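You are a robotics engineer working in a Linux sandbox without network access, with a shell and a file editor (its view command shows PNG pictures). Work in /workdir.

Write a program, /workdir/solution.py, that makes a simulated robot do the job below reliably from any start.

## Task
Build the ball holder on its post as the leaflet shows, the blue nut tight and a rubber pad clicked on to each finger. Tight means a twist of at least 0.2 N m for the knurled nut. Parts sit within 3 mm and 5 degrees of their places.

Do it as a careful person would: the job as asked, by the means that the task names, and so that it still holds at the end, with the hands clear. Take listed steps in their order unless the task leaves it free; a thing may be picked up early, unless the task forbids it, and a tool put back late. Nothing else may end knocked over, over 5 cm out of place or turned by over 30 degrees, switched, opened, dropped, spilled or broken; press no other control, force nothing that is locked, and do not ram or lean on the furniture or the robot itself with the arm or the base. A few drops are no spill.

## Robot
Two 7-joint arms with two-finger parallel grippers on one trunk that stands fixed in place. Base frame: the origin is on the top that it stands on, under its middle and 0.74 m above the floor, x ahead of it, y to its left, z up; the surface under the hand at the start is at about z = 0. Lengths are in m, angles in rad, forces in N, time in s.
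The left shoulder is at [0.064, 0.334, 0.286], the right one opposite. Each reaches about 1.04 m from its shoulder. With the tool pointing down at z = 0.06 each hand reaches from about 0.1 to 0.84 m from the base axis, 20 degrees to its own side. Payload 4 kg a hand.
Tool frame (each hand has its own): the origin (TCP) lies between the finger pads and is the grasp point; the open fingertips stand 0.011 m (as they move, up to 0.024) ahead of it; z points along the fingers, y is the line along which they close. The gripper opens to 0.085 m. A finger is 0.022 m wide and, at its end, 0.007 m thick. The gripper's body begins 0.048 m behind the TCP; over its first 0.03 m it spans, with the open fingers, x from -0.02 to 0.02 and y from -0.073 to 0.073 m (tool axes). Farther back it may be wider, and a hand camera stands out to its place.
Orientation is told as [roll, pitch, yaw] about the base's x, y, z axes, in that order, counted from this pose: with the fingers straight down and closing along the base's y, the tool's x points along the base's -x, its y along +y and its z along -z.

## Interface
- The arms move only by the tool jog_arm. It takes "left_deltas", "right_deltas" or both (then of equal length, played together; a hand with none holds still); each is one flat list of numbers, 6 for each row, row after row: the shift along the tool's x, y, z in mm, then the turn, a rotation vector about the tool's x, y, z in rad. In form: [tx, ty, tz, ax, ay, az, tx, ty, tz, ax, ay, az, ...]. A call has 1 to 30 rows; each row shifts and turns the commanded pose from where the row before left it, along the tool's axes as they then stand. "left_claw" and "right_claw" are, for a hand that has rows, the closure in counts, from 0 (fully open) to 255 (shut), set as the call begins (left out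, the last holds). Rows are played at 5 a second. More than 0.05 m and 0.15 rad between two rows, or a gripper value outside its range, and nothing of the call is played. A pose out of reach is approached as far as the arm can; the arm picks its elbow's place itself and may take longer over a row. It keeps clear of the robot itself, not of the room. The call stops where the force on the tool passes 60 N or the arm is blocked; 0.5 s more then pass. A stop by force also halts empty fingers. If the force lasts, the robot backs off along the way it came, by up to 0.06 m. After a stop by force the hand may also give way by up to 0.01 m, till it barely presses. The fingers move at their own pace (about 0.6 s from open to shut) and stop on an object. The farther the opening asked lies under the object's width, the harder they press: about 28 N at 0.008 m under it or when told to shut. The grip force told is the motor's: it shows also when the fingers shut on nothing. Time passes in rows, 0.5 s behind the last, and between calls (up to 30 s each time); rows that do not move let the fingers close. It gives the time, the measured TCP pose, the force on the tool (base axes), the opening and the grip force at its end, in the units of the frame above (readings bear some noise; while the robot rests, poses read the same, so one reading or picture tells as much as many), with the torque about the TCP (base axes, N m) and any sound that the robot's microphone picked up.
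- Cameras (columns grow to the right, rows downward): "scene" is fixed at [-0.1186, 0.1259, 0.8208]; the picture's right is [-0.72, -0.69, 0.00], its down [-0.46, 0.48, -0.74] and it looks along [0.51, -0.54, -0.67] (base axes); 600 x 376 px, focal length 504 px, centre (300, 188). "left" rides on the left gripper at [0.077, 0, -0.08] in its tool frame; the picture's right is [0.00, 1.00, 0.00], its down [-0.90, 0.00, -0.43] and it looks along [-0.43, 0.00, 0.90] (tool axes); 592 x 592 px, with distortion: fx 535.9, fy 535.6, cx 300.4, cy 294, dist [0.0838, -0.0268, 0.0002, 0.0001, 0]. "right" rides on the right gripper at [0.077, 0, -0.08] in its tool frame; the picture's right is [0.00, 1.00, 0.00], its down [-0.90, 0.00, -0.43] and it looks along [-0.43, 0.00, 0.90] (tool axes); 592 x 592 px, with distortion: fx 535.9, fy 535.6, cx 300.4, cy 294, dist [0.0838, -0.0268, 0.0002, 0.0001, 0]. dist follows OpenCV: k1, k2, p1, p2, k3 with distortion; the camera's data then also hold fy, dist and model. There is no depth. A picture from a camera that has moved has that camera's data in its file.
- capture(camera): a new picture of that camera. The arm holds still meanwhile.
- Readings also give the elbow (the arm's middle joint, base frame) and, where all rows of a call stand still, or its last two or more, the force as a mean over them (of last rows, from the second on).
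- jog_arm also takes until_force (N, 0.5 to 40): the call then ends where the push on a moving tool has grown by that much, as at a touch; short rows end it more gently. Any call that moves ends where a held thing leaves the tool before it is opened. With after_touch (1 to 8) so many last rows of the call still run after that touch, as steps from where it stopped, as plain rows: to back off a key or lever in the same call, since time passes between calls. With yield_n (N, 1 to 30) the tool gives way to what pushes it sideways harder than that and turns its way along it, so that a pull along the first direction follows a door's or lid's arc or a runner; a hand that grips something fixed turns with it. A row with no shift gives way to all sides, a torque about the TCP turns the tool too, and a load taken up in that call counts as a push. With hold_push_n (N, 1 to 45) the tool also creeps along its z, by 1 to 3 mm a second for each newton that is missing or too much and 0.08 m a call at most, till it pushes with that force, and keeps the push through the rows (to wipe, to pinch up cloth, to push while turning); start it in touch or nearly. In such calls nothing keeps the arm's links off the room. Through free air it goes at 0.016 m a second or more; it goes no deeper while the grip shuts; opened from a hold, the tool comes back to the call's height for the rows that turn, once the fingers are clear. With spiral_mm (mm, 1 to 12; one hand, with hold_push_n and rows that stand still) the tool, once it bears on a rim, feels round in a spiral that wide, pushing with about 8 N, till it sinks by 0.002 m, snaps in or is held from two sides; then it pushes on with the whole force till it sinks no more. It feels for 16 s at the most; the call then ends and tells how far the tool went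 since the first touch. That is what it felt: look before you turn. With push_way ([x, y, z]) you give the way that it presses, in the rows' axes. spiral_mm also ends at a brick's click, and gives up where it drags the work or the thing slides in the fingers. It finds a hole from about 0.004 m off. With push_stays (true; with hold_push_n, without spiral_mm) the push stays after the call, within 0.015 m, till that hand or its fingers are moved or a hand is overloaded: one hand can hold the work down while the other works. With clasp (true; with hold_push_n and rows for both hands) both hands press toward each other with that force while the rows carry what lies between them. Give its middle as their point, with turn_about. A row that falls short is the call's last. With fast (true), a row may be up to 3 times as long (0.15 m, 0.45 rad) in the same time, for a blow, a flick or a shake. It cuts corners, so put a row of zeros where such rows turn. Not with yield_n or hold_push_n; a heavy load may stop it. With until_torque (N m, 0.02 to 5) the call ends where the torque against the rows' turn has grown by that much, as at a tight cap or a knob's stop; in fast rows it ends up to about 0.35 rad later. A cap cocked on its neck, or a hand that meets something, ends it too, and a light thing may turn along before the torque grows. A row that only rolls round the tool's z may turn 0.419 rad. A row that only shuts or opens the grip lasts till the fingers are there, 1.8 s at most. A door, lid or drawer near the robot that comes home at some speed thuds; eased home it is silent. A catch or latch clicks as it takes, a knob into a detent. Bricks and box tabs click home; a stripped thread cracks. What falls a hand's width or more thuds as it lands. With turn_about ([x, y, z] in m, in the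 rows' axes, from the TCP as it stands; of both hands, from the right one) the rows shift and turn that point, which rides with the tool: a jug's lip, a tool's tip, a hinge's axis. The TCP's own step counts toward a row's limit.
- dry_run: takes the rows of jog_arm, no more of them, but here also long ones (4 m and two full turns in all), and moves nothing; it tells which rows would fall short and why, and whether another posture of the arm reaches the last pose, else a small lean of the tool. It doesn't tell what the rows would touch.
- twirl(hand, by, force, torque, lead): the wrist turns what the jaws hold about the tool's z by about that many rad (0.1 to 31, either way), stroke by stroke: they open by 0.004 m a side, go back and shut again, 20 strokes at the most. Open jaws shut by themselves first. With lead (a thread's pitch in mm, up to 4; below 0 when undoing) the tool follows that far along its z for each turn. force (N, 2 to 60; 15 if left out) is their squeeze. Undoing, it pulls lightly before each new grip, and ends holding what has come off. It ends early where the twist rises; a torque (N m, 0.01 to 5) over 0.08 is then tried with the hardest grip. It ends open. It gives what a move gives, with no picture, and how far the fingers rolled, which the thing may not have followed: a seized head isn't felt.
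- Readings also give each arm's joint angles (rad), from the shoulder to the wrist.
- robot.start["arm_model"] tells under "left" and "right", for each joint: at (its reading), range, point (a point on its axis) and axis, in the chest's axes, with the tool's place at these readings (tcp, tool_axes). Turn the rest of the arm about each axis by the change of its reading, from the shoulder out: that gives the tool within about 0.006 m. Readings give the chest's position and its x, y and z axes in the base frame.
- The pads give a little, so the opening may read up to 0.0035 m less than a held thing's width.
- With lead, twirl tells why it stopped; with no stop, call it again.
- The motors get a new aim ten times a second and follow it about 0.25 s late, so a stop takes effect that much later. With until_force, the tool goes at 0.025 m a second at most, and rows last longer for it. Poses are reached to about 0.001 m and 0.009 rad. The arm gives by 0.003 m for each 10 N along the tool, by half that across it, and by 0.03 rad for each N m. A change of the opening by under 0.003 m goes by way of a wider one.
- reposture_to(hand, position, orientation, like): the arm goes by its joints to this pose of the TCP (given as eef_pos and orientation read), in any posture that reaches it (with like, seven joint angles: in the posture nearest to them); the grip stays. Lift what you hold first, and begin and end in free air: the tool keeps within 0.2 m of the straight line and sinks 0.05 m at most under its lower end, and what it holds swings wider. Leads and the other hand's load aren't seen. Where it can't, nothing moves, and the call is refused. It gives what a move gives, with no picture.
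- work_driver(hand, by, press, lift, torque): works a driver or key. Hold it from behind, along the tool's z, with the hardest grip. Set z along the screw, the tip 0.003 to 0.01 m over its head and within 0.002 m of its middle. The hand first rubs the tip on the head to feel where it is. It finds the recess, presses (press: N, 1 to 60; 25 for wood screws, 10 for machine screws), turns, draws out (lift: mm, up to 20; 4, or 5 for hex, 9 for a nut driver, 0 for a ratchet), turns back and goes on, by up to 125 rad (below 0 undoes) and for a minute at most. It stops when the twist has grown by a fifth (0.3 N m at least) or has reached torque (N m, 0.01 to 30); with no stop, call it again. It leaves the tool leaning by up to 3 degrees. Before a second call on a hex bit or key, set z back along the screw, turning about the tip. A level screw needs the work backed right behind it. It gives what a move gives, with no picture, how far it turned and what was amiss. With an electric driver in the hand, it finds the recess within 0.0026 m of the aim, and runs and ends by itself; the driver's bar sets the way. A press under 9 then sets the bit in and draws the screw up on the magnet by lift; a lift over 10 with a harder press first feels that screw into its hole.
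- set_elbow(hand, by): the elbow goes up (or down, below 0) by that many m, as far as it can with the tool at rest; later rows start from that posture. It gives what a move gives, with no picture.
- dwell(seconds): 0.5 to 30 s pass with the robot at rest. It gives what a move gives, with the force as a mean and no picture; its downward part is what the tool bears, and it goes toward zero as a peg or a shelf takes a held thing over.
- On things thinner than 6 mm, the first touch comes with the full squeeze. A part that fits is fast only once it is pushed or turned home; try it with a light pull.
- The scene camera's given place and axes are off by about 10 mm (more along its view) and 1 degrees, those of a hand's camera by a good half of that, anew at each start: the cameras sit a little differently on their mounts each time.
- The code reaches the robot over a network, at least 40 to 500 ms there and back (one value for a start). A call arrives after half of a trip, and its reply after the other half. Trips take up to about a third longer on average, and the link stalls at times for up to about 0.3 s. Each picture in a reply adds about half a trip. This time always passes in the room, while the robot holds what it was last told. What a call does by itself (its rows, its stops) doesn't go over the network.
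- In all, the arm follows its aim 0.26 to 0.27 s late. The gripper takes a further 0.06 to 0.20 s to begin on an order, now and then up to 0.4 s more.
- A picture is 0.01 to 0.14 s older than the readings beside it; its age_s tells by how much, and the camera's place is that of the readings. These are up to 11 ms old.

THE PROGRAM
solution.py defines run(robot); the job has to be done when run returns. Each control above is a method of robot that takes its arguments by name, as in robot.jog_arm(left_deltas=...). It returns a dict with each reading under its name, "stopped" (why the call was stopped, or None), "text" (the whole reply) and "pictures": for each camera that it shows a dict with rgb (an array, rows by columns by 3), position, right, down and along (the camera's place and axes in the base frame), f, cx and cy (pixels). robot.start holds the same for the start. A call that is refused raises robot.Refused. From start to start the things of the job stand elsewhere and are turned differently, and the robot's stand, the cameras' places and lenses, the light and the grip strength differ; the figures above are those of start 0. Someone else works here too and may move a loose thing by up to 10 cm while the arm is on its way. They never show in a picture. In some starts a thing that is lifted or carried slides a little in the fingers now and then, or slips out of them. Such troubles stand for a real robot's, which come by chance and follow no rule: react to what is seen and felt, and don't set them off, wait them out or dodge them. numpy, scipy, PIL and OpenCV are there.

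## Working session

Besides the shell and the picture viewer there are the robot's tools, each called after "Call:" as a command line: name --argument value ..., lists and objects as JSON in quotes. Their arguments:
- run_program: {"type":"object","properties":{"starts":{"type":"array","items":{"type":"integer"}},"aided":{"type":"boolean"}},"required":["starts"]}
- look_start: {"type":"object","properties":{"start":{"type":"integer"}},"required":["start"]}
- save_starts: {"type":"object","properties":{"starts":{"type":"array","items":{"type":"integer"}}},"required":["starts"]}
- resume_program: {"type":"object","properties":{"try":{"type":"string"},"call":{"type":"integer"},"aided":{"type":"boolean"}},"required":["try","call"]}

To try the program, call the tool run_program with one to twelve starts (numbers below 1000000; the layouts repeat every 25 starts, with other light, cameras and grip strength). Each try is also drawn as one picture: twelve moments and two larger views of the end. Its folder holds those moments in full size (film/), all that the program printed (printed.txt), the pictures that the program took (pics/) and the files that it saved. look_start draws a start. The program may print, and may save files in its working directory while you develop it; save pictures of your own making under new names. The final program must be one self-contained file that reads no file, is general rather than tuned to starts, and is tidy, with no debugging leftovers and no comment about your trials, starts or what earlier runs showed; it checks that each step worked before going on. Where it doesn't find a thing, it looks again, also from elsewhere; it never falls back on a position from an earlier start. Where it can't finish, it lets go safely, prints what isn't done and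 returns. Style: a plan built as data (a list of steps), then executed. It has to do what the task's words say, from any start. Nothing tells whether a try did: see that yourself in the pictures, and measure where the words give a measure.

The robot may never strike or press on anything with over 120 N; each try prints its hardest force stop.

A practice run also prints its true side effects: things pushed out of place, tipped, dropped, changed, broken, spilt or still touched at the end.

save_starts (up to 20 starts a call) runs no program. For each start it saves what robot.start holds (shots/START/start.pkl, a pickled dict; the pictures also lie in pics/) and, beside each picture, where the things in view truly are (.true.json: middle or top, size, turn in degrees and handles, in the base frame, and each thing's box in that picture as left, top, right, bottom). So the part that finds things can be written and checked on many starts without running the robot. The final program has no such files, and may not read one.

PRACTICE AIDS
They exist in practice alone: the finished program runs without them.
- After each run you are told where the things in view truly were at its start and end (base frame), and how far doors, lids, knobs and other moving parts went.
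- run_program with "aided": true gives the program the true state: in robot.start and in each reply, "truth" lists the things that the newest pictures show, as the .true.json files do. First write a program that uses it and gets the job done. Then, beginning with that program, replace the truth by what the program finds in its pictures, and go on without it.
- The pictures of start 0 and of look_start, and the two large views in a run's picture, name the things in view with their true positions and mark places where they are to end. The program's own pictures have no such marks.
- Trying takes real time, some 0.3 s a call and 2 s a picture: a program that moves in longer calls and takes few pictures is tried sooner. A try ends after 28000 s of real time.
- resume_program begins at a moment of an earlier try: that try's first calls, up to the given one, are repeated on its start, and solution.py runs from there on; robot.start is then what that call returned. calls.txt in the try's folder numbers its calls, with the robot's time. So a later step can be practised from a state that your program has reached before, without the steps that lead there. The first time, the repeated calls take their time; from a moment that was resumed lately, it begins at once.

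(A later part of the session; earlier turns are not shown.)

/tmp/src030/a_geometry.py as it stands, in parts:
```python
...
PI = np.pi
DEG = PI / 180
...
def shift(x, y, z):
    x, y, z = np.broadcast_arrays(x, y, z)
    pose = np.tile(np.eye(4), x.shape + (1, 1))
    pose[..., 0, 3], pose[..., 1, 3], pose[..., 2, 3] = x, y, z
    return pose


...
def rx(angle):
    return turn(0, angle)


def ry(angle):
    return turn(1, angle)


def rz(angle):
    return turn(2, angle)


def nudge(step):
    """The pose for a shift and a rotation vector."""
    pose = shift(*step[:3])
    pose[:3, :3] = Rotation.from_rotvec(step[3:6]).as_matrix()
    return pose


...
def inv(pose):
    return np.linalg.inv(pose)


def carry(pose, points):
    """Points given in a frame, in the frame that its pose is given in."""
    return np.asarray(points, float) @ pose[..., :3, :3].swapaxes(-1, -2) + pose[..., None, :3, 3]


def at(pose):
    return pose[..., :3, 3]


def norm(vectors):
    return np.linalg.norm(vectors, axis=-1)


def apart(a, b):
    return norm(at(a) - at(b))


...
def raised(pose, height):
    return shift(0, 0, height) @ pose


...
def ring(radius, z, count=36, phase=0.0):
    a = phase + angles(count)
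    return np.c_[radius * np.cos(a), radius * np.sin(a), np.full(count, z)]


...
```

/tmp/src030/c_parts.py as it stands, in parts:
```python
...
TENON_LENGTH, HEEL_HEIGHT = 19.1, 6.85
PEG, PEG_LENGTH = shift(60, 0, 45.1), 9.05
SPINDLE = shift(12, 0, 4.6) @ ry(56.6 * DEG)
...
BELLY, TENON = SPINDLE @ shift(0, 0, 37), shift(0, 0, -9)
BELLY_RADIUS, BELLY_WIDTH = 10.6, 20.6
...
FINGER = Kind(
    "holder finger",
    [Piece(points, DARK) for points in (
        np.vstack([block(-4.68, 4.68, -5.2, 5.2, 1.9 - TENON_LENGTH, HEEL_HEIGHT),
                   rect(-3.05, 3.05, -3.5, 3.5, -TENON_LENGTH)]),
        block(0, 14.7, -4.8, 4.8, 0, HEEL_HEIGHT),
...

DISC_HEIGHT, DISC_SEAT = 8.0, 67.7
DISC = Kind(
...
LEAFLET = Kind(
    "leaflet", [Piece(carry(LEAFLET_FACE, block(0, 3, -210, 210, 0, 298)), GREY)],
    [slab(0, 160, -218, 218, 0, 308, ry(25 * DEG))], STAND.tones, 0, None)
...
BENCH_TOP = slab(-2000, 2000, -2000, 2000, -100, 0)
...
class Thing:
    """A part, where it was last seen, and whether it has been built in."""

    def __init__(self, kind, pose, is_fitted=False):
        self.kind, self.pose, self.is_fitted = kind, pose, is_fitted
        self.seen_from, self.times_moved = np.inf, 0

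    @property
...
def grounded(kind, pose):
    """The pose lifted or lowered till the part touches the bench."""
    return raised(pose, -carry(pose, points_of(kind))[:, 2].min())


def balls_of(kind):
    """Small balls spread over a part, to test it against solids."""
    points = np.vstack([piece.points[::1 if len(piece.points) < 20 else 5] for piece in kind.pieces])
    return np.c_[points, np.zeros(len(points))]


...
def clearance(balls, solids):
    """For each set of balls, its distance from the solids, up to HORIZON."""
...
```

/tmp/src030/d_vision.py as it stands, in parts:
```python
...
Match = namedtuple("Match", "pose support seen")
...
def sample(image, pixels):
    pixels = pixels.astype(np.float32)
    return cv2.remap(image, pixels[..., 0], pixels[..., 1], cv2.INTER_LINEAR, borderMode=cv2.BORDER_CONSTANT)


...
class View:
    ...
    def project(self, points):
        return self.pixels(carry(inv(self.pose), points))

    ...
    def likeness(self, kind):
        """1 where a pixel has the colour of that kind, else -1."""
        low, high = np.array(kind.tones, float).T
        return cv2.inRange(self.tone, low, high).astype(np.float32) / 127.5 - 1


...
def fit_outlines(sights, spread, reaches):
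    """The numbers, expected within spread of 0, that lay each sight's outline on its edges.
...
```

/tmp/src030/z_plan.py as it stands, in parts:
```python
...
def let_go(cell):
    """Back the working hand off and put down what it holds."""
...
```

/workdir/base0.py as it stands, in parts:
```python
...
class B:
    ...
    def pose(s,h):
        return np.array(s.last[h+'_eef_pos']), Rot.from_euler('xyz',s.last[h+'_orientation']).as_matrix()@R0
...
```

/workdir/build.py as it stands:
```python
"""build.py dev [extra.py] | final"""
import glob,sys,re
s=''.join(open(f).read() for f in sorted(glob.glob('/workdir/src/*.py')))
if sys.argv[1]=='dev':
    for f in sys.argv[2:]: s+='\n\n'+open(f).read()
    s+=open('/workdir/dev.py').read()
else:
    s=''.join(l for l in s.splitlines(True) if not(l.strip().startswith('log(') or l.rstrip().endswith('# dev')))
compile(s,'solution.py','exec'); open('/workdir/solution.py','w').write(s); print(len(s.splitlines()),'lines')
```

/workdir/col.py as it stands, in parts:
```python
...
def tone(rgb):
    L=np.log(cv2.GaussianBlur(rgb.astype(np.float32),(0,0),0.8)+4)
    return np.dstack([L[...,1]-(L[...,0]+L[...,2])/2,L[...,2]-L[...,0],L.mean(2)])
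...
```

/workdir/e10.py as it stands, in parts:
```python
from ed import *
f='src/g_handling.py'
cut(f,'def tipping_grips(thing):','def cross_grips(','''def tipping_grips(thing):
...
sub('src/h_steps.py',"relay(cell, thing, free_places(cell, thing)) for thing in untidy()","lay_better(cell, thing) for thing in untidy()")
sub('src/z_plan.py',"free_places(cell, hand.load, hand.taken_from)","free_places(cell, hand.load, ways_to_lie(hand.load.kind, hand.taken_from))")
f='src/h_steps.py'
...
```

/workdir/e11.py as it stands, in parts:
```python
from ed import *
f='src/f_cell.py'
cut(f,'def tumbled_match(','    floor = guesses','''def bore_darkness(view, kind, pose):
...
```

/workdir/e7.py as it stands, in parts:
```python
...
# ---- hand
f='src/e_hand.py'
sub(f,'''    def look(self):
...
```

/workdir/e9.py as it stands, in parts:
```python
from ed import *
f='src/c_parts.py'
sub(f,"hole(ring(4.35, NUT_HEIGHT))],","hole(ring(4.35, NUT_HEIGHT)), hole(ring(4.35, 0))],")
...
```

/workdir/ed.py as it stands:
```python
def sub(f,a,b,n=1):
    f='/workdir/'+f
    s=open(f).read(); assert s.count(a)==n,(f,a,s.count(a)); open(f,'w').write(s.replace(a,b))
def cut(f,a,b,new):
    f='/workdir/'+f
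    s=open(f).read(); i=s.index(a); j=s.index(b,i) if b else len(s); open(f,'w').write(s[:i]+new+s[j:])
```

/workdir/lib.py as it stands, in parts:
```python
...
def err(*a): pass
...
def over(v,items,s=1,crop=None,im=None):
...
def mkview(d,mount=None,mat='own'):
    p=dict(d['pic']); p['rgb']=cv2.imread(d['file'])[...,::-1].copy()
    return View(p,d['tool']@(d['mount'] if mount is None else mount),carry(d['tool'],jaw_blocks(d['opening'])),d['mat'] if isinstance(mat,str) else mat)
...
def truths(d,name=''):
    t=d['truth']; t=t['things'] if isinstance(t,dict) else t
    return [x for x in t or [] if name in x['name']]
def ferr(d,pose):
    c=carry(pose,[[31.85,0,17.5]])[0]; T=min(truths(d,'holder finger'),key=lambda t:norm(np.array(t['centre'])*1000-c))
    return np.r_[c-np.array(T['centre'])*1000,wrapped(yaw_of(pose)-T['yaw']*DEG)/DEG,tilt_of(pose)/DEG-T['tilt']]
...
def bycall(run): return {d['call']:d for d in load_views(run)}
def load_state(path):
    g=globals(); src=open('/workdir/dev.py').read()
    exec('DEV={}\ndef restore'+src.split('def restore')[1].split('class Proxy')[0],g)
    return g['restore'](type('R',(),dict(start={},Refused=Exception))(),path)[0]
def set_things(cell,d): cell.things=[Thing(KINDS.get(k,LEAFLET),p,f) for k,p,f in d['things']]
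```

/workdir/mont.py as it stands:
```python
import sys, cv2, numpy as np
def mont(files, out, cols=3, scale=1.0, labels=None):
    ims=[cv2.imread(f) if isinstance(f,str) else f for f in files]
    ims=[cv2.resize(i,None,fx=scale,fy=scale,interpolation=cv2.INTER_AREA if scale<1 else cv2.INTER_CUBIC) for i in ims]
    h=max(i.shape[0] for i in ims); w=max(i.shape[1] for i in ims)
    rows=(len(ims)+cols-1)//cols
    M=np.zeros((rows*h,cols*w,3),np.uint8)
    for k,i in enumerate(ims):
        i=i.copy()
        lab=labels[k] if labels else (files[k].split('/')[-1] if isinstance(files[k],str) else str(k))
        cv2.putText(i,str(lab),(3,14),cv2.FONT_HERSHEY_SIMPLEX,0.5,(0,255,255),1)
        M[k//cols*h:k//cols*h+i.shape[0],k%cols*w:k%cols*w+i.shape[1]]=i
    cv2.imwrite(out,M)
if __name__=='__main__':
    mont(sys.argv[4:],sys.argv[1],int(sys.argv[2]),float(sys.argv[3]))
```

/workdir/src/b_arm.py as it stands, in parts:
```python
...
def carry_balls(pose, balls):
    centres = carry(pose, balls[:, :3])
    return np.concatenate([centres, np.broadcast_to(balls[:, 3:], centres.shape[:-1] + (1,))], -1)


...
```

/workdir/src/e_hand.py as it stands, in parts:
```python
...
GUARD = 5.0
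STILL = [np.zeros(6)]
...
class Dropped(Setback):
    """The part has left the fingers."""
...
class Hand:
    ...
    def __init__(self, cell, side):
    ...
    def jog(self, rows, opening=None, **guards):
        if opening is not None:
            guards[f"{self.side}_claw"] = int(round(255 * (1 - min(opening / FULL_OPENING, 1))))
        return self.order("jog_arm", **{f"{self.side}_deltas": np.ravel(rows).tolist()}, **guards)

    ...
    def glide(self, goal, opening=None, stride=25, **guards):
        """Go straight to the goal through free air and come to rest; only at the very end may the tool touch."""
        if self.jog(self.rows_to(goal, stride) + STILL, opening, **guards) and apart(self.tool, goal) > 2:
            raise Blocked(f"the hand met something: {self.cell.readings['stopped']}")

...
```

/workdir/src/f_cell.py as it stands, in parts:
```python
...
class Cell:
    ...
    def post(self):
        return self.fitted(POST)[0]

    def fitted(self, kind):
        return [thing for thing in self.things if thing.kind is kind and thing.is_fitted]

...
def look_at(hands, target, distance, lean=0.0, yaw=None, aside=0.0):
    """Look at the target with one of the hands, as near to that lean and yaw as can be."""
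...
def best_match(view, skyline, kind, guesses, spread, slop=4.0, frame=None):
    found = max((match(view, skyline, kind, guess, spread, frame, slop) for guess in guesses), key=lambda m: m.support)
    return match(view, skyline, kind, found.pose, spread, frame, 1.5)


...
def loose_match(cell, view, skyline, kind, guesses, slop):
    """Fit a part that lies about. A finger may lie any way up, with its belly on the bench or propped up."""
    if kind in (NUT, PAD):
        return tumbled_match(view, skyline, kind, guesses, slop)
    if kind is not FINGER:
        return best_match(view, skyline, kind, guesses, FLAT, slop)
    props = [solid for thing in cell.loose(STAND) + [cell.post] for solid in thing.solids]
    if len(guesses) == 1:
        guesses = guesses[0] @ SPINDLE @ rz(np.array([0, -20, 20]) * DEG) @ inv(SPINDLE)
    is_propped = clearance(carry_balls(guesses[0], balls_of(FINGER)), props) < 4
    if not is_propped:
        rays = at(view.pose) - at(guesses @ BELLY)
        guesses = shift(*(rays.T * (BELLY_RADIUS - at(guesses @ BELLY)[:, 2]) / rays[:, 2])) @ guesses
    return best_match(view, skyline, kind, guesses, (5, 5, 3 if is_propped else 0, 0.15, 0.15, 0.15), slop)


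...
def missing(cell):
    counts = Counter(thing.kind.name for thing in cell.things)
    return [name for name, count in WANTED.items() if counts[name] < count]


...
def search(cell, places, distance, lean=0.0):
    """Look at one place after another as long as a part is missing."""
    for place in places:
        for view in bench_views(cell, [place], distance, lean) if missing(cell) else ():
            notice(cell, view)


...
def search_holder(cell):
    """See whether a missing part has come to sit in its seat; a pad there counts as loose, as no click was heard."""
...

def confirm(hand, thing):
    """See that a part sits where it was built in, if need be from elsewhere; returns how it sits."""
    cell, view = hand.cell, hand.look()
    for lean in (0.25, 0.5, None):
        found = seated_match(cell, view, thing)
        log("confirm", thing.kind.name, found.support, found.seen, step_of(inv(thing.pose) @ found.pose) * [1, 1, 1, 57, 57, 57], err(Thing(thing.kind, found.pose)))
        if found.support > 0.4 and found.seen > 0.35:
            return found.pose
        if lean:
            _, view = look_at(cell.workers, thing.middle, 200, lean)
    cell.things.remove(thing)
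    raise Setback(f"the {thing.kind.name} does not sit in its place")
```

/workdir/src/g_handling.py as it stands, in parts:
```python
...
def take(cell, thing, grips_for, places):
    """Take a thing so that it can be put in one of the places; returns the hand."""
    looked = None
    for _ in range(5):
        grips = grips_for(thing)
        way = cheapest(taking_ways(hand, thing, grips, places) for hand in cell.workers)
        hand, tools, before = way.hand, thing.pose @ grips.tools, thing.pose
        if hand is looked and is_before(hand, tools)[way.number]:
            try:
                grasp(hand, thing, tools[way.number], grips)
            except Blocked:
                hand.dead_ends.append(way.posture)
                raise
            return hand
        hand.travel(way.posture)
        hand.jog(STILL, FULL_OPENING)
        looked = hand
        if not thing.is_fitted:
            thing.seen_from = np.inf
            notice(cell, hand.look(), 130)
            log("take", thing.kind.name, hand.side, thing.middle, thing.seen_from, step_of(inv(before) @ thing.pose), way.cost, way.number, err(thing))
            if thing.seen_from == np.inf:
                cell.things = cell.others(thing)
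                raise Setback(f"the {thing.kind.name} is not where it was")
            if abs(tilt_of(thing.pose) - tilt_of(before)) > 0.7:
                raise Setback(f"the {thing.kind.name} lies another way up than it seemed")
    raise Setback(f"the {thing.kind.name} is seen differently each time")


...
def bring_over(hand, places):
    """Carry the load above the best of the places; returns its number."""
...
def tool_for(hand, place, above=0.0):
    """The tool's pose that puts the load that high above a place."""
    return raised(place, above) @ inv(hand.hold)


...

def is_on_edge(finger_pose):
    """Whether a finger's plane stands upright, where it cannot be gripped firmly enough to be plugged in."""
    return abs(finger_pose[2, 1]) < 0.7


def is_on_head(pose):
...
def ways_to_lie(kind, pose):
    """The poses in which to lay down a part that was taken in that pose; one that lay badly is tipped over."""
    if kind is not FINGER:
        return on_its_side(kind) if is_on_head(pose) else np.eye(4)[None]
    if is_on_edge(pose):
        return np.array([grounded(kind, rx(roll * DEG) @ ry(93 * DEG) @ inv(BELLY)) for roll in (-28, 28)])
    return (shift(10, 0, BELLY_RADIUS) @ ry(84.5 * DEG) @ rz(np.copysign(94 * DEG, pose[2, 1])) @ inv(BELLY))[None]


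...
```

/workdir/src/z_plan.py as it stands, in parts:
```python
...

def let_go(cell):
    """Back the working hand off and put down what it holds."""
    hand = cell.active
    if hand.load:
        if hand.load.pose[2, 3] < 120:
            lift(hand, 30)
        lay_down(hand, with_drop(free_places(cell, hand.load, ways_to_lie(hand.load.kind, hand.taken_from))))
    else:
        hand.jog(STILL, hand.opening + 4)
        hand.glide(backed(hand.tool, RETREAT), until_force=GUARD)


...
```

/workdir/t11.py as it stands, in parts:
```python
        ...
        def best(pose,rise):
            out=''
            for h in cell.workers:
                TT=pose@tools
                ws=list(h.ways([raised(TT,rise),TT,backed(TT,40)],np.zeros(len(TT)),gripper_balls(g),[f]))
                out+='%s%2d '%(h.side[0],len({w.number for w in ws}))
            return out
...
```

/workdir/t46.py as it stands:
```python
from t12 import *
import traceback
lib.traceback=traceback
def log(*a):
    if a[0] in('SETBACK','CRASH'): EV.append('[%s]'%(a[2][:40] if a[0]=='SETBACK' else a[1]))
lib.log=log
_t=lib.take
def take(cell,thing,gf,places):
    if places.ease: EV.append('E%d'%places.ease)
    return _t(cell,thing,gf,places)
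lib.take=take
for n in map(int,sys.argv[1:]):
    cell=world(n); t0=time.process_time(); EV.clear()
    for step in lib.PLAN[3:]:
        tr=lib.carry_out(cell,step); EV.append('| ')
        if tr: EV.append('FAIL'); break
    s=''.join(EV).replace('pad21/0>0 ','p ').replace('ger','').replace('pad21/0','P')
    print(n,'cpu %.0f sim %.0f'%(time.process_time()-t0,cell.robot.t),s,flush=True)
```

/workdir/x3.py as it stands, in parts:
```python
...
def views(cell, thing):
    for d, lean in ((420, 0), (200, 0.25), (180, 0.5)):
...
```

```bash
cd /workdir && cat > t51.py <<'E'
from lib import *
D=bycall('030_start46'); ims=[]
for c in sorted(D):
    d=D[c]
    if 211<c<290 and not d['load']:
        v=mkview(d); p=v.project(np.array([[215,0,40.]]))[0]; print(c,d['side'],at(v.pose).round(),p.round())
for c in (216,219,268):
    v=mkview(D[c]); l=v.likeness(FINGER); ims.append(cv2.cvtColor(((l+1)*127).astype(np.uint8),cv2.COLOR_GRAY2BGR))
mont(ims,'view/a.png',3,0.7)
E
rm -f view/*; python t51.py; cat x5.py
```

```text
216 right [216.  -9. 420.] [299. 282.]
219 right [214.  19. 320.] [301. 332.]
222 right [182. 210. 407.] [438. 815.]
225 right [345. 299. 420.] [108. 735.]
228 right [345.  20. 420.] [114. 321.]
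231 right [131.  20. 420.] [392. 378.]
234 right [ 130. -260.  420.] [682. 416.]
237 right [ 345. -260.  420.] [ 329. -130.]
240 right [276. 209. 109.] [-834.  151.]
262 right [ 328. -133.   99.] [-301.  243.]
265 right [230. -51. 420.] [228. 277.]
268 right [214.  20. 320.] [332. 313.]
272 right [182. 210. 407.] [682. 676.]
275 right [345. 300. 420.] [356. 770.]
278 right [345.  20. 420.] [232. 467.]
281 right [130.  20. 420.] [421. 322.]
284 right [ 182. -170.  407.] [ 433. -139.]
287 right [ 346. -260.  420.] [-54.  60.]
def run(robot):
    cv2.setNumThreads(1)
    cell, name = restore(robot, '/workdir/runs/025_start6/state_59.pkl')
    right, left = cell.hands
    way = cheapest([left.ways_to(shift(330, 60, 330)[None] @ rz(PI / 2) @ DOWN, np.zeros(1))])
    left.travel(way.posture); left.jog(STILL, 30); left.rest = left.posture
    for side in (0, 0.7):
        target = at(left.tool @ shift(0, 0, -15))
        cams = shift(*target) @ rz(side) @ rx(-PI / 2) @ rz(angles(12)) @ shift(0, 0, -230)
        way = cheapest([right.ways_to(cams @ inv(right.mount), np.zeros(12))])
        right.travel(way.posture); right.jog(STILL, 85)
        view = right.look()
        pickle.dump((view.pose, view.rgb, view.focal, view.centre, view.lens, left.tool, left.opening), open('grip%d.pkl' % (side > 0), 'wb'))
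```

View /workdir/view/a.png

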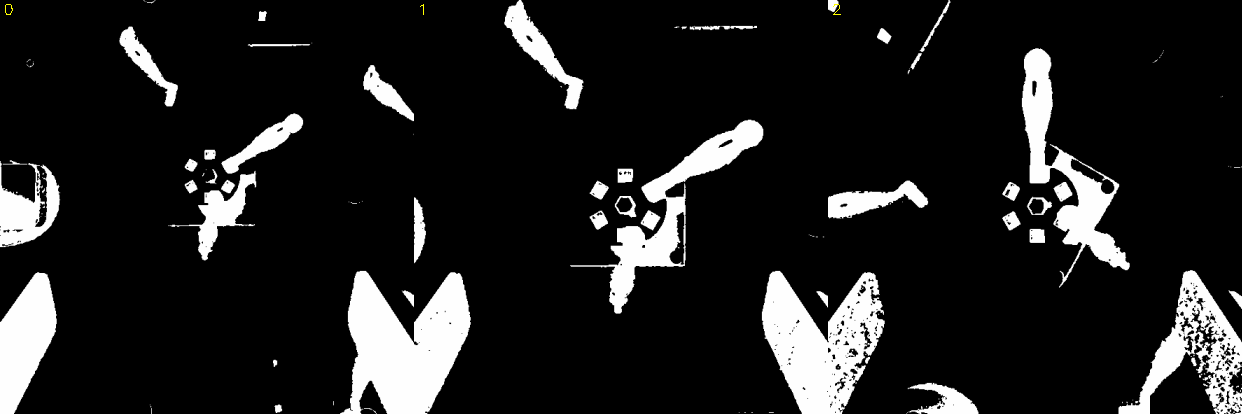

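```bash
cd /workdir && python - <<'E'
from ed import sub
sub('src/f_cell.py','''def confirm(hand, thing):''','''def stray_guess(views, charts, solids, middle, lot):
    """Breed poses of a finger near middle, till one covers finger-coloured pixels in all the views."""
    bellies = shift(*middle)[None]
    for scatter in np.geomspace(1, 0.03, 10):
        x, y, z, a, b, c = lot.normal(0, scatter, (6, 3000)) * np.array([[25], [25], [25], [1.5], [1.5], [4]])
        bellies = shift(x, y, z) @ np.resize(bellies, (3000, 4, 4)) @ rx(a) @ ry(b) @ rz(c)
        core = carry_balls(bellies @ inv(BELLY), FINGER_CORE)
        scores = sum(sample(chart, view.project(core[..., :3])).mean(1) for view, chart in zip(views, charts))
        bellies = bellies[np.argsort(-scores - 0.1 * np.minimum(clearance(core, solids), 0))[:60]]
    return bellies[0] @ inv(BELLY)


def stray_match(cell, views):
    """Fit a finger that lies anyhow on or against the holder."""
    fingers = [thing for thing in cell.things if thing.kind is FINGER]
    charts = [cv2.blur(view.likeness(FINGER) * (view.skyline(fingers) < 0), (5, 5)) for view in views]
    skylines = [view.skyline(cell.things) for view in views]
    solids, lot, fits = cell.solids() + [BENCH_TOP], np.random.default_rng(), []
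    for middle in carry(cell.post.pose, np.vstack([ring(55, 20, 6), ring(45, 70, 6)])):
        belly = stray_guess(views, charts, solids, middle, lot) @ BELLY
        sights = [(view, skyline, FINGER, lambda step, eye=inv(view.pose): eye @ belly @ nudge(step) @ inv(BELLY))
                  for view, skyline in zip(views, skylines)]
        step, support, seen = fit_outlines(sights, (4, 4, 4, 0.1, 0.1, 0.3), (8, 8, 6, 4, 3, 2.5, 2.5))
        fits.append(Match(belly @ nudge(step) @ inv(BELLY), support, seen))
    log("strays", sorted([(round(m.support, 2), round(m.seen, 2)) for m in fits])[::-1][:5])
    return max(fits, key=lambda m: m.support * min(m.seen + 0.4, 1))


def search_astray(cell):
    """Look at the holder from three sides for a missing finger that has fallen on it."""
    if FINGER.name in missing(cell):
        target = at(raised(cell.post.pose, 45))
        found = stray_match(cell, [look_at(cell.workers, target, 280, aside=aside)[1] for aside in (0, 80, -80)])
        log("stray", found.support, found.seen, at(found.pose @ BELLY), err(Thing(FINGER, found.pose)))
        if found.support > 0.55 and found.seen > 0.35:
            cell.things.append(Thing(FINGER, found.pose, seen_from=0))


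def confirm(hand, thing):''')
sub('src/c_parts.py','''    def __init__(self, kind, pose, is_fitted=False):
        self.kind, self.pose, self.is_fitted = kind, pose, is_fitted
        self.seen_from, self.times_moved = np.inf, 0
''','''    def __init__(self, kind, pose, is_fitted=False, seen_from=np.inf):
        self.kind, self.pose, self.is_fitted, self.seen_from = kind, pose, is_fitted, seen_from
        self.times_moved = 0

    @property
    def is_astray(self):
        """Whether it lies on the holder, where it has been found from several views and one view tells less."""
        return self.seen_from == 0
''')
sub('src/c_parts.py','''DISC_HEIGHT, DISC_SEAT =''','''FINGER_CORE = np.c_[np.vstack([
    np.linspace([0, 0, -16], [0, 0, 3], 5), carry(SPINDLE, np.linspace([0, 0, 0], [0, 0, 52], 8)),
    carry(BELLY, ring(7, 0, 6)), carry(PEG, ring(5.5, -5, 4)), carry(PEG, [[0, 0, 3], [0, 0, 7]])]), np.full(25, 2)]

DISC_HEIGHT, DISC_SEAT =''')
sub('src/g_handling.py','''        if not thing.is_fitted:
            thing.seen_from = np.inf''','''        if not (thing.is_fitted or thing.is_astray):
            thing.seen_from = np.inf''')
sub('src/g_handling.py','''def is_on_edge(finger_pose):
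    """Whether a finger's plane stands upright, where it cannot be gripped firmly enough to be plugged in."""
    return abs(finger_pose[2, 1]) < 0.7
''','''def is_on_edge(finger_pose):
    """Whether a finger's plane stands upright, where it cannot be gripped firmly enough to be plugged in."""
    in_plane, across = np.abs((finger_pose @ BELLY)[2, :2])
    return across < in_plane
''')
sub('src/g_handling.py','''        return np.array([grounded(kind, rx(roll * DEG) @ ry(93 * DEG) @ inv(BELLY)) for roll in (-28, 28)])
''','''        on_edge = ry(93 * DEG) @ rz(PI * ((pose @ BELLY)[2, 0] > 0)) @ inv(BELLY)
        return np.array([grounded(kind, rx(roll * DEG) @ on_edge) for roll in (-28, 28)])
''')
sub('src/z_plan.py','''    let_go(cell)
    if cell.fitted(LEAFLET):
        search(cell, [here - at(cell.post.pose)[:2]], 420)
        search_holder(cell)
''','''    let_go(cell)
    cell.things = [thing for thing in cell.things if not thing.is_astray]
    if cell.fitted(LEAFLET):
        search(cell, [here - at(cell.post.pose)[:2]], 420)
        search_holder(cell)
        search_astray(cell)
''')
sub('src/e_hand.py','apart(self.tool, goal) > 2:','apart(self.tool, goal) > 4:')
sub('src/f_cell.py','''    is_propped = clearance(carry_balls(guesses[0], balls_of(FINGER)), props) < 4
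    if not is_propped:
        rays = at(view.pose) - at(guesses @ BELLY)
        guesses = shift(*(rays.T * (BELLY_RADIUS - at(guesses @ BELLY)[:, 2]) / rays[:, 2])) @ guesses
    return best_match(view, skyline, kind, guesses, (5, 5, 3 if is_propped else 0, 0.15, 0.15, 0.15), slop)
''','''    if clearance(carry_balls(guesses[0], balls_of(FINGER)), props) < 4:
        propped = best_match(view, skyline, kind, guesses, (5, 5, 3, 0.15, 0.15, 0.15), slop)
        if at(propped.pose @ BELLY)[2] > BELLY_RADIUS:
            return propped
    rays = at(view.pose) - at(guesses @ BELLY)
    guesses = shift(*(rays.T * (BELLY_RADIUS - at(guesses @ BELLY)[:, 2]) / rays[:, 2])) @ guesses
    return best_match(view, skyline, kind, guesses, (5, 5, 0, 0.15, 0.15, 0.15), slop)
''')
E
cat > t52.py <<'E'
from lib import *
import lib
def log(*a): print(*a)
lib.log=log
D=bycall('030_start46'); cell=load_state('/workdir/runs/030_start46/state_203.pkl')
for cs in ((219,228,231),(265,278,281)):
    set_things(cell,D[cs[0]]); V=[mkview(D[c]) for c in cs]
    t=time.time(); m=stray_match(cell,V); print(time.time()-t,m.support,m.seen,at(m.pose@BELLY),ferr(D[cs[0]],m.pose))
mont([over(v,[(FINGER,m.pose)],400,40) for v in V],'view/a.png',3,1)
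E
rm -f view/*; python t52.py
```

```text
strays [(np.float64(0.31), np.float64(1.0)), (np.float64(0.31), np.float64(1.0)), (np.float64(0.29), np.float64(1.0)), (np.float64(0.27), np.float64(1.0)), (np.float64(0.26), np.float64(0.97))]
10.627952337265015 0.3120728929384966 1.0 [223.42  -7.41  69.74] [   6.07   15.85   23.42 -115.01  -65.24]
strays [(np.float64(0.54), np.float64(0.98)), (np.float64(0.42), np.float64(1.0)), (np.float64(0.42), np.float64(1.0)), (np.float64(0.42), np.float64(1.0)), (np.float64(0.41), np.float64(1.0))]
11.520674467086792 0.5384615384615384 0.9843342036553525 [212.86 -41.46  24.78] [  0.01  -1.98   0.76 -26.34  71.43]
```

View /workdir/view/a.png

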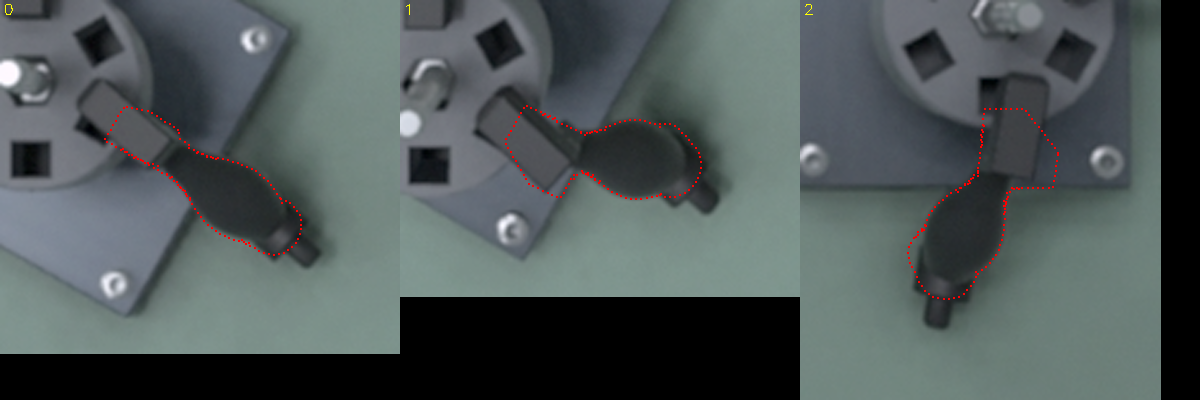

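```bash
cd /workdir && cat > t53.py <<'E'
from lib import *
D=bycall('030_start46'); print([t for t in truths(D[219],'holder finger') if t['centre'][2]>0.02])
v=mkview(D[219]); 
for name,p in dict(stray=(293,400),strayheel=(297,345),shadow=(335,355),shadow2=(350,310),plate=(240,350),hub=(300,265),fitted=(400,235),sock=(299,250),mat=(150,350)).items(): print(name,v.tone[p[1]-2:p[1]+3,p[0]-2:p[0]+3].mean((0,1)))
E
python t53.py
```

```text
[{'name': 'holder finger', 'centre': [0.261, 0.047, 0.077], 'size': [0.073, 0.021, 0.073], 'yaw': 30.0, 'tilt': 2, 'foot_top_z': [0.04, 0.115]}, {'name': 'holder finger', 'centre': [0.214, -0.031, 0.036], 'size': [0.073, 0.021, 0.073], 'yaw': -166.0, 'tilt': 88, 'foot_top_z': [-0.003, 0.074]}]
stray [-0.1   0.03 -1.27]
strayheel [-0.13 -0.   -0.93]
shadow [-0.11  0.15 -1.27]
shadow2 [-0.15  0.01 -0.77]
plate [-0.15  0.09 -0.32]
hub [-0.16 -0.02 -0.09]
fitted [-0.14  0.02 -1.18]
sock [-0.12  0.1  -2.3 ]
mat [-0.   -0.    0.03]
```

```bash
cd /workdir && python - <<'E'
from ed import sub,cut
cut('src/c_parts.py','FINGER_CORE =','DISC_HEIGHT, DISC_SEAT =','''# Cross-sections of a finger: frames with z along its tenon, spindle, knob and peg, and the radii there.
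FINGER_SECTIONS = np.vstack([shift(0, 0, [-17, -12, -7, -2, 4]), SPINDLE @ shift(0, 0, np.arange(8, 50, 8)),
                             PEG @ shift(0, 0, [-8, -2, 3, 7])])
FINGER_RADII = np.array([5.5] * 5 + [5, 6.1, 8.2, 10, 10.2, 8.5] + [8.3, 8.3, 3.9, 3.9])

''')
cut('src/f_cell.py','def stray_guess(','def stray_match(','''def cover(view, chart, poses):
    """For each pose of a finger, how much higher a chart stands just inside its outline than just outside."""
    sections = poses[:, None] @ FINGER_SECTIONS
    across = np.cross(sections[..., :3, 2], at(sections) - at(view.pose))
    across /= norm(across)[..., None] + 1e-9
    return sum(weight * sample(chart, view.project(at(sections) + side * radii[:, None] * across)).mean(1)
               for side in (-1, 1) for weight, radii in ((1, FINGER_RADII / 2), (-0.7, FINGER_RADII + 3)))


def stray_guess(views, charts, solids, middle, lot):
    """Draw poses of a finger ever closer round the likeliest ones, from middle on; returns the best."""
    bellies = shift(*middle)[None]
    for scatter in np.geomspace(1, 0.03, 10):
        x, y, z, a, b, c = lot.normal(0, scatter, (6, 2000)) * np.array([[25], [25], [25], [1.5], [1.5], [6]])
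        bellies = shift(x, y, z) @ np.resize(bellies, (2000, 4, 4)) @ rx(a) @ ry(b) @ rz(c)
        poses = bellies @ inv(BELLY)
        overlap = np.minimum(clearance(carry_balls(poses, np.c_[at(FINGER_SECTIONS), FINGER_RADII - 2]), solids), 0)
        scores = sum(cover(view, chart, poses) for view, chart in zip(views, charts)) + 0.2 * overlap
        bellies = bellies[np.argsort(-scores)[:50]]
    return bellies[0] @ inv(BELLY)


''')
E
rm -f view/*; python t52.py | sed 's/np.float64//g'
```

```text
strays [((0.82), (1.0)), ((0.82), (1.0)), ((0.82), (1.0)), ((0.82), (1.0)), ((0.82), (1.0))]
8.617935419082642 0.8223684210526315 1.0 [212.72 -39.09  25.94] [ 0.51 -0.39  0.67 -5.    0.45]
strays [((0.83), (1.0)), ((0.83), (1.0)), ((0.83), (1.0)), ((0.83), (1.0)), ((0.83), (1.0))]
9.377551555633545 0.8303964757709251 1.0 [213.08 -40.59  26.5 ] [ 0.2  -0.63  2.13 -0.89  1.02]
```

```bash
cd /workdir && cat > x6.py <<'E'
_plug_in = plug_in
FAULTS = dict(n=0, rng=np.random.default_rng())
def plug_in(hand, places):
    rng = FAULTS['rng']
    if FAULTS['n'] < 2 + len(hand.cell.fitted(FINGER)) and rng.random() < 0.75:
        FAULTS['n'] += 1
        place = places.poses[bring_over(hand, places)]
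        goal = place @ shift(rng.uniform(-14, 2), rng.uniform(-9, 9), 0)
        hand.glide(tool_for(hand, goal, TENON_LENGTH + rng.uniform(5, 25)), until_force=GUARD)
        hand.cell.things.remove(hand.load); hand.load = None
        hand.jog(3 * STILL, hand.held_width + 9)
        log('INJECT', len(hand.cell.fitted(FINGER)))
        raise Dropped('injected')
    _plug_in(hand, places)
PLAN = PLAN[:5] + [PLAN[5]._replace(tries=30)]
E
python build.py dev x6.py; python t46.py 0 21 2>&1 | tail -4 | cut -c1-200
```

```text
2087 lines
0 cpu 84 sim 589 r:20/6r:20/2r:Pr:pad21/15| r:hub58/45r:hub58/0>0 | r:20/18>82 r:20/9>85 r:20/38>69 r:20/24>77 r:10/1>0 r:20/23>78 r:10/1>0 r:20/20r:20/24>77 | r:isc45/0>0 | r:nut27/0>0 tw tw tw | | r
21 cpu 139 sim 674 r:20/27r:20/19r:pad21/30| r:hub58/0>0 | l:20/38>68 r:20/39>69 r:10/1>0 r:20/37>70 r:10/1>0 r:20/39>69 r:10/1>0 r:20/1r:20/39>69 r:10/1>0 r:20/19r:20/39>69 | r:isc45/0>0 | l:nut27/0>
```

Call:
run_program --starts '[50,51,55,71]' --aided true

```text
start 50: the program ran to its end; ended at 1372 s after 707 calls; force stops 0; side effects: none; picture: runs/031_start50/film.png
truly, at the start (base frame, m): holder hub middle [0.174, -0.354, 0.013], turned 81.0 degrees; holder finger middle [0.511, -0.325, 0.01], turned 99.0 degrees; holder finger middle [0.356, -0.177, 0.03], turned 29.0 degrees; holder finger middle [0.491, -0.493, 0.01], turned -99.0 degrees; holder finger middle [0.061, -0.636, 0.009], turned 33.0 degrees; holder finger middle [0.259, -0.62, 0.009], turned 75.0 degrees; holder finger middle [0.555, -0.765, 0.009], turned 156.0 degrees; clamp disc middle [0.124, -0.787, 0.004], turned 130.0 degrees; knurled nut middle [0.282, -0.821, 0.008], turned 20.0 degrees; rubber pad middle [0.248,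 -0.228, 0.009], turned 142.0 degrees; rubber pad middle [0.374, -0.553, 0.009], turned -4.0 degrees; rubber pad middle [0.19, -0.522, 0.009], turned 69.0 degrees; rubber pad middle [0.163, -0.689, 0.009], turned 16.0 degrees; rubber pad middle [0.5, -0.667, 0.009], turned -157.0 degrees; rubber pad middle [0.352, -0.834, 0.009], turned 12.0 degrees; parts bin middle [0.64, -0.155, 0.063], turned -88.0 degrees
truly, at the end (base frame, m): holder hub middle [0.315, -0.48, 0.047], turned -30.0 degrees; holder finger middle [0.269, -0.506, 0.078], turned -150.0 degrees; holder finger middle [0.361, -0.506, 0.078], turned -30.0 degrees; holder finger middle [0.315, -0.427, 0.078], turned 90.0 degrees; holder finger middle [0.269, -0.454, 0.078], turned 150.0 degrees; holder finger middle [0.361, -0.454, 0.078], turned 30.0 degrees; holder finger middle [0.315, -0.533, 0.078], turned -90.0 degrees; clamp disc middle [0.124, -0.787, 0.004], turned 130.0 degrees; knurled nut middle [0.282, -0.821, 0.008], turned 20.0 degrees; rubber pad middle [0.285, -0.72, 0.009], turned -48.0 degrees; rubber pad middle [0.165, -0.539, 0.009], turned 68.0 degrees; rubber pad middle [0.163, -0.689, 0.009], turned 16.0 degrees; rubber pad middle [0.5, -0.667, 0.009], turned -157.0 degrees; rubber pad middle [0.352, -0.834, 0.009], turned 12.0 degrees; finger stand middle [0.378, -0.217, 0.011], turned -86.0 degrees; finger stand middle [0.39, -0.695, 0.011], turned -90.0 degrees
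The ball holder is built.
t 1369.6 cpu 201 calls 706

start 51: the program ran to its end; ended at 1761 s after 554 calls; force stops 0; side effects: none; picture: runs/031_start51/film.png
truly, at the start (base frame, m): holder hub middle [0.288, 0.136, 0.013], turned -113.0 degrees; holder finger middle [0.106, 0.115, 0.009], turned 87.0 degrees; holder finger middle [0.349, 0.38, 0.01], turned 129.0 degrees; holder finger middle [0.131, -0.011, 0.01], turned -128.0 degrees; holder finger middle [0.488, 0.079, 0.009], turned -147.0 degrees; holder finger middle [0.236, 0.026, 0.011], turned 171.0 degrees; holder finger middle [0.489, -0.198, 0.009], turned -85.0 degrees; clamp disc middle [0.164, -0.194, 0.004], turned -160.0 degrees; knurled nut middle [0.254, -0.117, 0.008], turned -87.0 degrees; rubber pad middle [0.113, 0.268, 0.009], turned -131.0 degrees; rubber pad middle [0.218, 0.198, 0.009], turned 87.0 degrees; rubber pad middle [0.261, 0.22, 0.009], turned 64.0 degrees; rubber pad middle [0.31, -0.284, 0.009], turned -10.0 degrees; rubber pad middle [0.364, -0.314, 0.009], turned -170.0 degrees; rubber pad middle [0.444, -0.03, 0.009], turned 128.0 degrees; finger stand middle [0.39, -0.195, 0.011], turned -90.0 degrees
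truly, at the end (base frame, m): holder hub middle [0.315, 0.02, 0.047], turned -150.0 degrees; holder finger middle [0.269, -0.006, 0.078], turned -150.0 degrees; holder finger middle [0.315, 0.073, 0.078], turned 90.0 degrees; holder finger middle [0.263, 0.033, 0.018], turned 37.0 degrees; holder finger middle [0.361, 0.046, 0.078], turned 30.0 degrees; holder finger middle [0.269, 0.046, 0.078], turned 150.0 degrees; holder finger middle [0.315, -0.033, 0.078], turned -90.0 degrees; clamp disc middle [0.164, -0.194, 0.004], turned -160.0 degrees; knurled nut middle [0.254, -0.117, 0.008], turned -87.0 degrees; rubber pad middle [0.113, 0.268, 0.009], turned -131.0 degrees; rubber pad middle [0.218, 0.198, 0.009], turned 87.0 degrees; rubber pad middle [0.261, 0.22, 0.009], turned 64.0 degrees; rubber pad middle [0.31, -0.284, 0.009], turned -10.0 degrees; rubber pad middle [0.364, -0.314, 0.009], turned -170.0 degrees; rubber pad middle [0.464, -0.04, 0.009], turned 122.0 degrees; finger stand middle [0.39, 0.235, 0.011], turned -90.0 degrees
Stopped, as no holder finger can be brought to its place. Not done: put the six fingers in the hub.
t 1761.1 cpu 940 calls 551

start 55: the program ran to its end; ended at 1917 s after 814 calls; force stops 0; side effects: none; picture: runs/031_start55/film.png
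truly, at the start (base frame, m): holder finger middle [0.451, 0.044, 0.009], turned 64.0 degrees; holder finger middle [0.254, 0.041, 0.012], turned 168.0 degrees; holder finger middle [0.185, 0.133, 0.01], turned 113.0 degrees; holder finger middle [0.341, -0.345, 0.009], turned 139.0 degrees; holder finger middle [0.22, -0.031, 0.009], turned 165.0 degrees; holder finger middle [0.516, -0.337, 0.009], turned -157.0 degrees; knurled nut middle [0.421, 0.073, 0.008], turned 73.0 degrees; rubber pad middle [0.252, 0.226, 0.009], turned 23.0 degrees; rubber pad middle [0.199, 0.308, 0.009], turned -68.0 degrees; rubber pad middle [0.277, 0.13, 0.009], turned -156.0 degrees; rubber pad middle [0.466, -0.082, 0.009], turned 68.0 degrees; rubber pad middle [0.379, -0.076, 0.009], turned -78.0 degrees; finger stand middle [0.39, -0.195, 0.011], turned -90.0 degrees; leaflet middle [0.655, 0.01, 0.133], turned -89.0 degrees; finger stand middle [0.39, 0.235, 0.011], turned -90.0 degrees
truly, at the end (base frame, m): holder hub middle [0.315, 0.02, 0.047], turned -151.0 degrees; holder finger middle [0.269, -0.006, 0.078], turned -151.0 degrees; holder finger middle [0.314, -0.033, 0.078], turned -91.0 degrees; holder finger middle [0.27, 0.047, 0.078], turned 149.0 degrees; holder finger middle [0.361, 0.045, 0.078], turned 29.0 degrees; holder finger middle [0.36, -0.007, 0.078], turned -31.0 degrees; holder finger middle [0.316, 0.073, 0.078], turned 89.0 degrees; knurled nut middle [0.496, 0.14, 0.008], turned 104.0 degrees; rubber pad middle [0.252, 0.226, 0.009], turned 23.0 degrees; rubber pad middle [0.199, 0.308, 0.009], turned -68.0 degrees; rubber pad middle [0.255, 0.169, 0.009], turned -164.0 degrees; rubber pad middle [0.466, -0.082, 0.009], turned 68.0 degrees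; rubber pad middle [0.495, -0.01, 0.009], turned -84.0 degrees; rubber pad middle [0.212, -0.111, 0.009], turned 29.0 degrees; finger stand middle [0.39, -0.195, 0.011], turned -90.0 degrees; finger stand middle [0.39, 0.235, 0.011], turned -90.0 degrees
The ball holder is built.
t 1913.5 cpu 405 calls 814

start 71: the program ran to its end; ended at 5199 s after 2749 calls; force stops 0; side effects: none; picture: runs/031_start71/film.png
truly, at the start (base frame, m): holder hub middle [0.397, 0.194, 0.013], turned -146.0 degrees; holder finger middle [0.412, 0.102, 0.009], turned 175.0 degrees; holder finger middle [0.149, 0.142, 0.01], turned 163.0 degrees; holder finger middle [0.3, 0.063, 0.01], turned -79.0 degrees; holder finger middle [0.114, -0.076, 0.009], turned -111.0 degrees; holder finger middle [0.373, -0.193, 0.01], turned 109.0 degrees; holder finger middle [0.206, -0.107, 0.009], turned 51.0 degrees; clamp disc middle [0.023, 0.145, 0.004], turned 111.0 degrees; knurled nut middle [0.214, -0.291, 0.008], turned -100.0 degrees; rubber pad middle [0.091, 0.011, 0.009], turned -156.0 degrees; rubber pad middle [0.148, 0.225, 0.009], turned -138.0 degrees; rubber pad middle [0.372, 0.006, 0.009], turned 35.0 degrees; rubber pad middle [0.14, -0.23, 0.009], turned -61.0 degrees; rubber pad middle [0.385, -0.238, 0.009], turned -43.0 degrees; rubber pad middle [0.375, -0.057, 0.009], turned 166.0 degrees; leaflet middle [0.554, -0.007, 0.133], turned -91.0 degrees
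truly, at the end (base frame, m): holder hub middle [0.215, 0.02, 0.047], turned 150.0 degrees; holder finger middle [0.169, -0.007, 0.078], turned -150.0 degrees; holder finger middle [0.062, 0.302, 0.01], turned -34.0 degrees; holder finger middle [0.215, -0.033, 0.078], turned -90.0 degrees; holder finger middle [0.215, 0.073, 0.078], turned 90.0 degrees; holder finger middle [0.26, 0.047, 0.078], turned 30.0 degrees; holder finger middle [0.261, -0.006, 0.078], turned -30.0 degrees; clamp disc middle [0.023, 0.145, 0.004], turned 111.0 degrees; knurled nut middle [0.186, -0.376, 0.008], turned -104.0 degrees; rubber pad middle [0.335, -0.101, 0.009], turned -83.0 degrees; rubber pad middle [0.148, 0.225, 0.009], turned -138.0 degrees; rubber pad middle [0.385, -0.011, 0.009], turned 58.0 degrees; rubber pad middle [0.126, -0.322, 0.009], turned -108.0 degrees; rubber pad middle [0.385, -0.238, 0.009], turned -43.0 degrees; rubber pad middle [0.375, -0.057, 0.009], turned 166.0 degrees; air coupling middle [0.27, 0.52, 0.024], turned -90.0 degrees
Stopped, as no holder finger is to be found. Not done: put the six fingers in the hub.
t 5198.9 cpu 1594 calls 2745
```

```bash
cd /workdir; for s in 50 51 55 71; do echo "== $s"; grep "INJECT\|SETBACK\|\] stray \|CRASH" runs/031_start$s/log.txt | grep -v injected | sed 's/put the six fingers in the hub//; s/  */ /g' | cut -c1-115 | awk '{k=$3 $4 $5 $6; if(k==p){n++; next}; if(n) print "   (x" n " more)"; n=0; p=k; print}' | head -48; done
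```

```text
== 50
[201 357] INJECT 1
[212 375] SETBACK OutOfReach('no way to reach it')
[254 458] INJECT 3
[266 485] SETBACK Blocked("the hand met something: stopped in row 3 (right hand): the force on the tool changed by 
[283 520] INJECT 3
   (x1 more)
[351 649] SETBACK OutOfReach('no way to reach it')
[411 774] INJECT 4
[450 845] INJECT 3
[539 1039] INJECT 4
[556 1060] stray 0.84 0.98 [ 313.77 -423.75 25.13] E[-0.1 0.2 0.7 6.7 0.8]
[626 1235] SETBACK Blocked("the hand met something: stopped in row 3 (right hand): the force on the tool changed by
== 51
[145 266] INJECT 0
[189 352] INJECT 1
   (x1 more)
[289 553] INJECT 2
[297 570] SETBACK Setback('the holder finger is not where it was')
[342 668] INJECT 3
[430 877] INJECT 4
[499 1046] SETBACK OutOfReach('no holder finger can be brought to its place')
   (x22 more)
[546 1756] SETBACK let go Setback('no free way for the arm')
== 55
[222 459] INJECT 1
[286 598] INJECT 2
[313 652] SETBACK OutOfReach('no way to reach it')
[331 696] INJECT 2
   (x1 more)
[438 941] INJECT 3
[551 1232] INJECT 4
[568 1256] stray 0.78 0.99 [306.74 74.42 25.79] E[ 0.2 -0.4 1.5 -3.8 0.4]
[645 1519] INJECT 4
[662 1542] stray 0.82 0.95 [309.25 74.24 25.92] E[-0.3 -0.6 1.7 -3. 0.4]
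[687 1611] SETBACK OutOfReach('no way to reach it')
== 71
[192 372] INJECT 1
[209 397] stray 0.32 0.87 [228.09 -13.53 43.19] E[-37.5 -58.1 -22. -23.9 137.3]
[241 469] INJECT 1
[258 492] stray 0.34 0.74 [230.47 -11.18 30.16] E[21.5 21.7 26.7 34.5 45.7]
[314 611] INJECT 1
[332 636] stray 0.31 0.75 [232.37 -9.16 29.23] E[ -25.9 -52.9 -35.1 -166.1 140.6]
[375 735] SETBACK OutOfReach('no way to reach it')
[393 761] stray 0.34 0.72 [231.84 -9.11 27.66] E[ -26.7 -53.1 -36.6 -167.8 138.4]
[478 945] INJECT 2
[495 970] stray 0.33 0.76 [229.58 -14.51 51.9 ] E[ 10. 18.5 -13. 8.2 119.9]
[597 1192] INJECT 3
[614 1215] stray 0.35 0.83 [205.36 -17.72 40.51] E[ 42.6 -11.7 -25.4 -5.9 147.2]
[690 1397] INJECT 3
[707 1418] stray 0.77 0.95 [218.65 74.77 25.69] E[-0.3 -0.1 1.4 1.4 0.2]
[909 1852] SETBACK Setback('no holder finger is to be found')
[930 1887] stray 0.42 0.50 [239.47 -16.12 15.12] E[ -21.3 -5. -50.6 -136.6 112.3]
[999 2013] SETBACK Setback('no holder finger is to be found')
[1016 2036] stray 0.35 0.70 [251.5 12.55 44.02] E[-10.8 23.8 -21.8 -63.1 142.8]
[1082 2163] SETBACK Setback('no holder finger is to be found')
[1099 2187] stray 0.36 0.74 [251.69 18.2 44.28] E[ -9.6 -24.9 -21.1 -127.2 135.8]
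[1165 2303] SETBACK Setback('no holder finger is to be found')
[1182 2327] stray 0.37 0.71 [251.83 12.91 43.11] E[-10.6 24.1 -22.7 -62.1 142.4]
[1248 2445] SETBACK Setback('no holder finger is to be found')
[1265 2470] stray 0.35 0.79 [252.28 16.91 41.82] E[-10.5 23.9 -23. 120.3 116.2]
[1331 2601] SETBACK Setback('no holder finger is to be found')
[1348 2627] stray 0.39 0.82 [245.62 22.09 78.61] E[-14.2 25.9 -12.5 109.3 47.2]
[1414 2755] SETBACK Setback('no holder finger is to be found')
[1431 2782] stray 0.33 0.77 [252.59 18.37 47.32] E[ -9. -24.7 -18.1 -116. 138.2]
[1497 2906] SETBACK Setback('no holder finger is to be found')
[1514 2932] stray 0.32 0.76 [251.97 17.49 46.3 ] E[ -9.5 -25.3 -19.1 -117.5 139.3]
[1580 3060] SETBACK Setback('no holder finger is to be found')
[1597 3085] stray 0.33 0.84 [245.18 22.52 76.98] E[-13.7 -26.7 -14.1 50.1 46.8]
[1663 3211] SETBACK Setback('no holder finger is to be found')
[1680 3236] stray 0.36 0.70 [251.22 13.36 44.63] E[-11. 24.4 -21.1 -59.3 143.3]
[1746 3366] SETBACK Setback('no holder finger is to be found')
[1763 3390] stray 0.35 0.80 [252.5 16.76 41.42] E[-10.3 23.9 -23.4 119.6 115.6]
[1829 3515] SETBACK Setback('no holder finger is to be found')
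[1846 3540] stray 0.35 0.71 [251.4 13.19 44.7 ] E[-10.9 24.2 -21. -63.7 141.6]
[1912 3661] SETBACK Setback('no holder finger is to be found')
[1929 3686] stray 0.35 0.70 [251.28 13.51 46.11] E[-10.9 24.6 -19.6 -59.4 143.2]
[1995 3812] SETBACK Setback('no holder finger is to be found')
[2012 3836] stray 0.33 0.78 [245.49 24. 75.15] E[-13.7 -26.3 -15.7 48.8 42.2]
[2078 3960] SETBACK Setback('no holder finger is to be found')
[2095 3986] stray 0.37 0.79 [251.64 17.24 42.3 ] E[-11. 24.2 -22.5 120.2 116.6]
[2161 4110] SETBACK Setback('no holder finger is to be found')
[2178 4136] stray 0.35 0.70 [251.43 12.03 44.6 ] E[-10.9 23.4 -21.3 -62.3 143.3]
[2244 4262] SETBACK Setback('no holder finger is to be found')
[2261 4288] stray 0.35 0.77 [253.01 16.72 35.29] E[ -9.9 24.4 -29.6 87.9 116.6]
```

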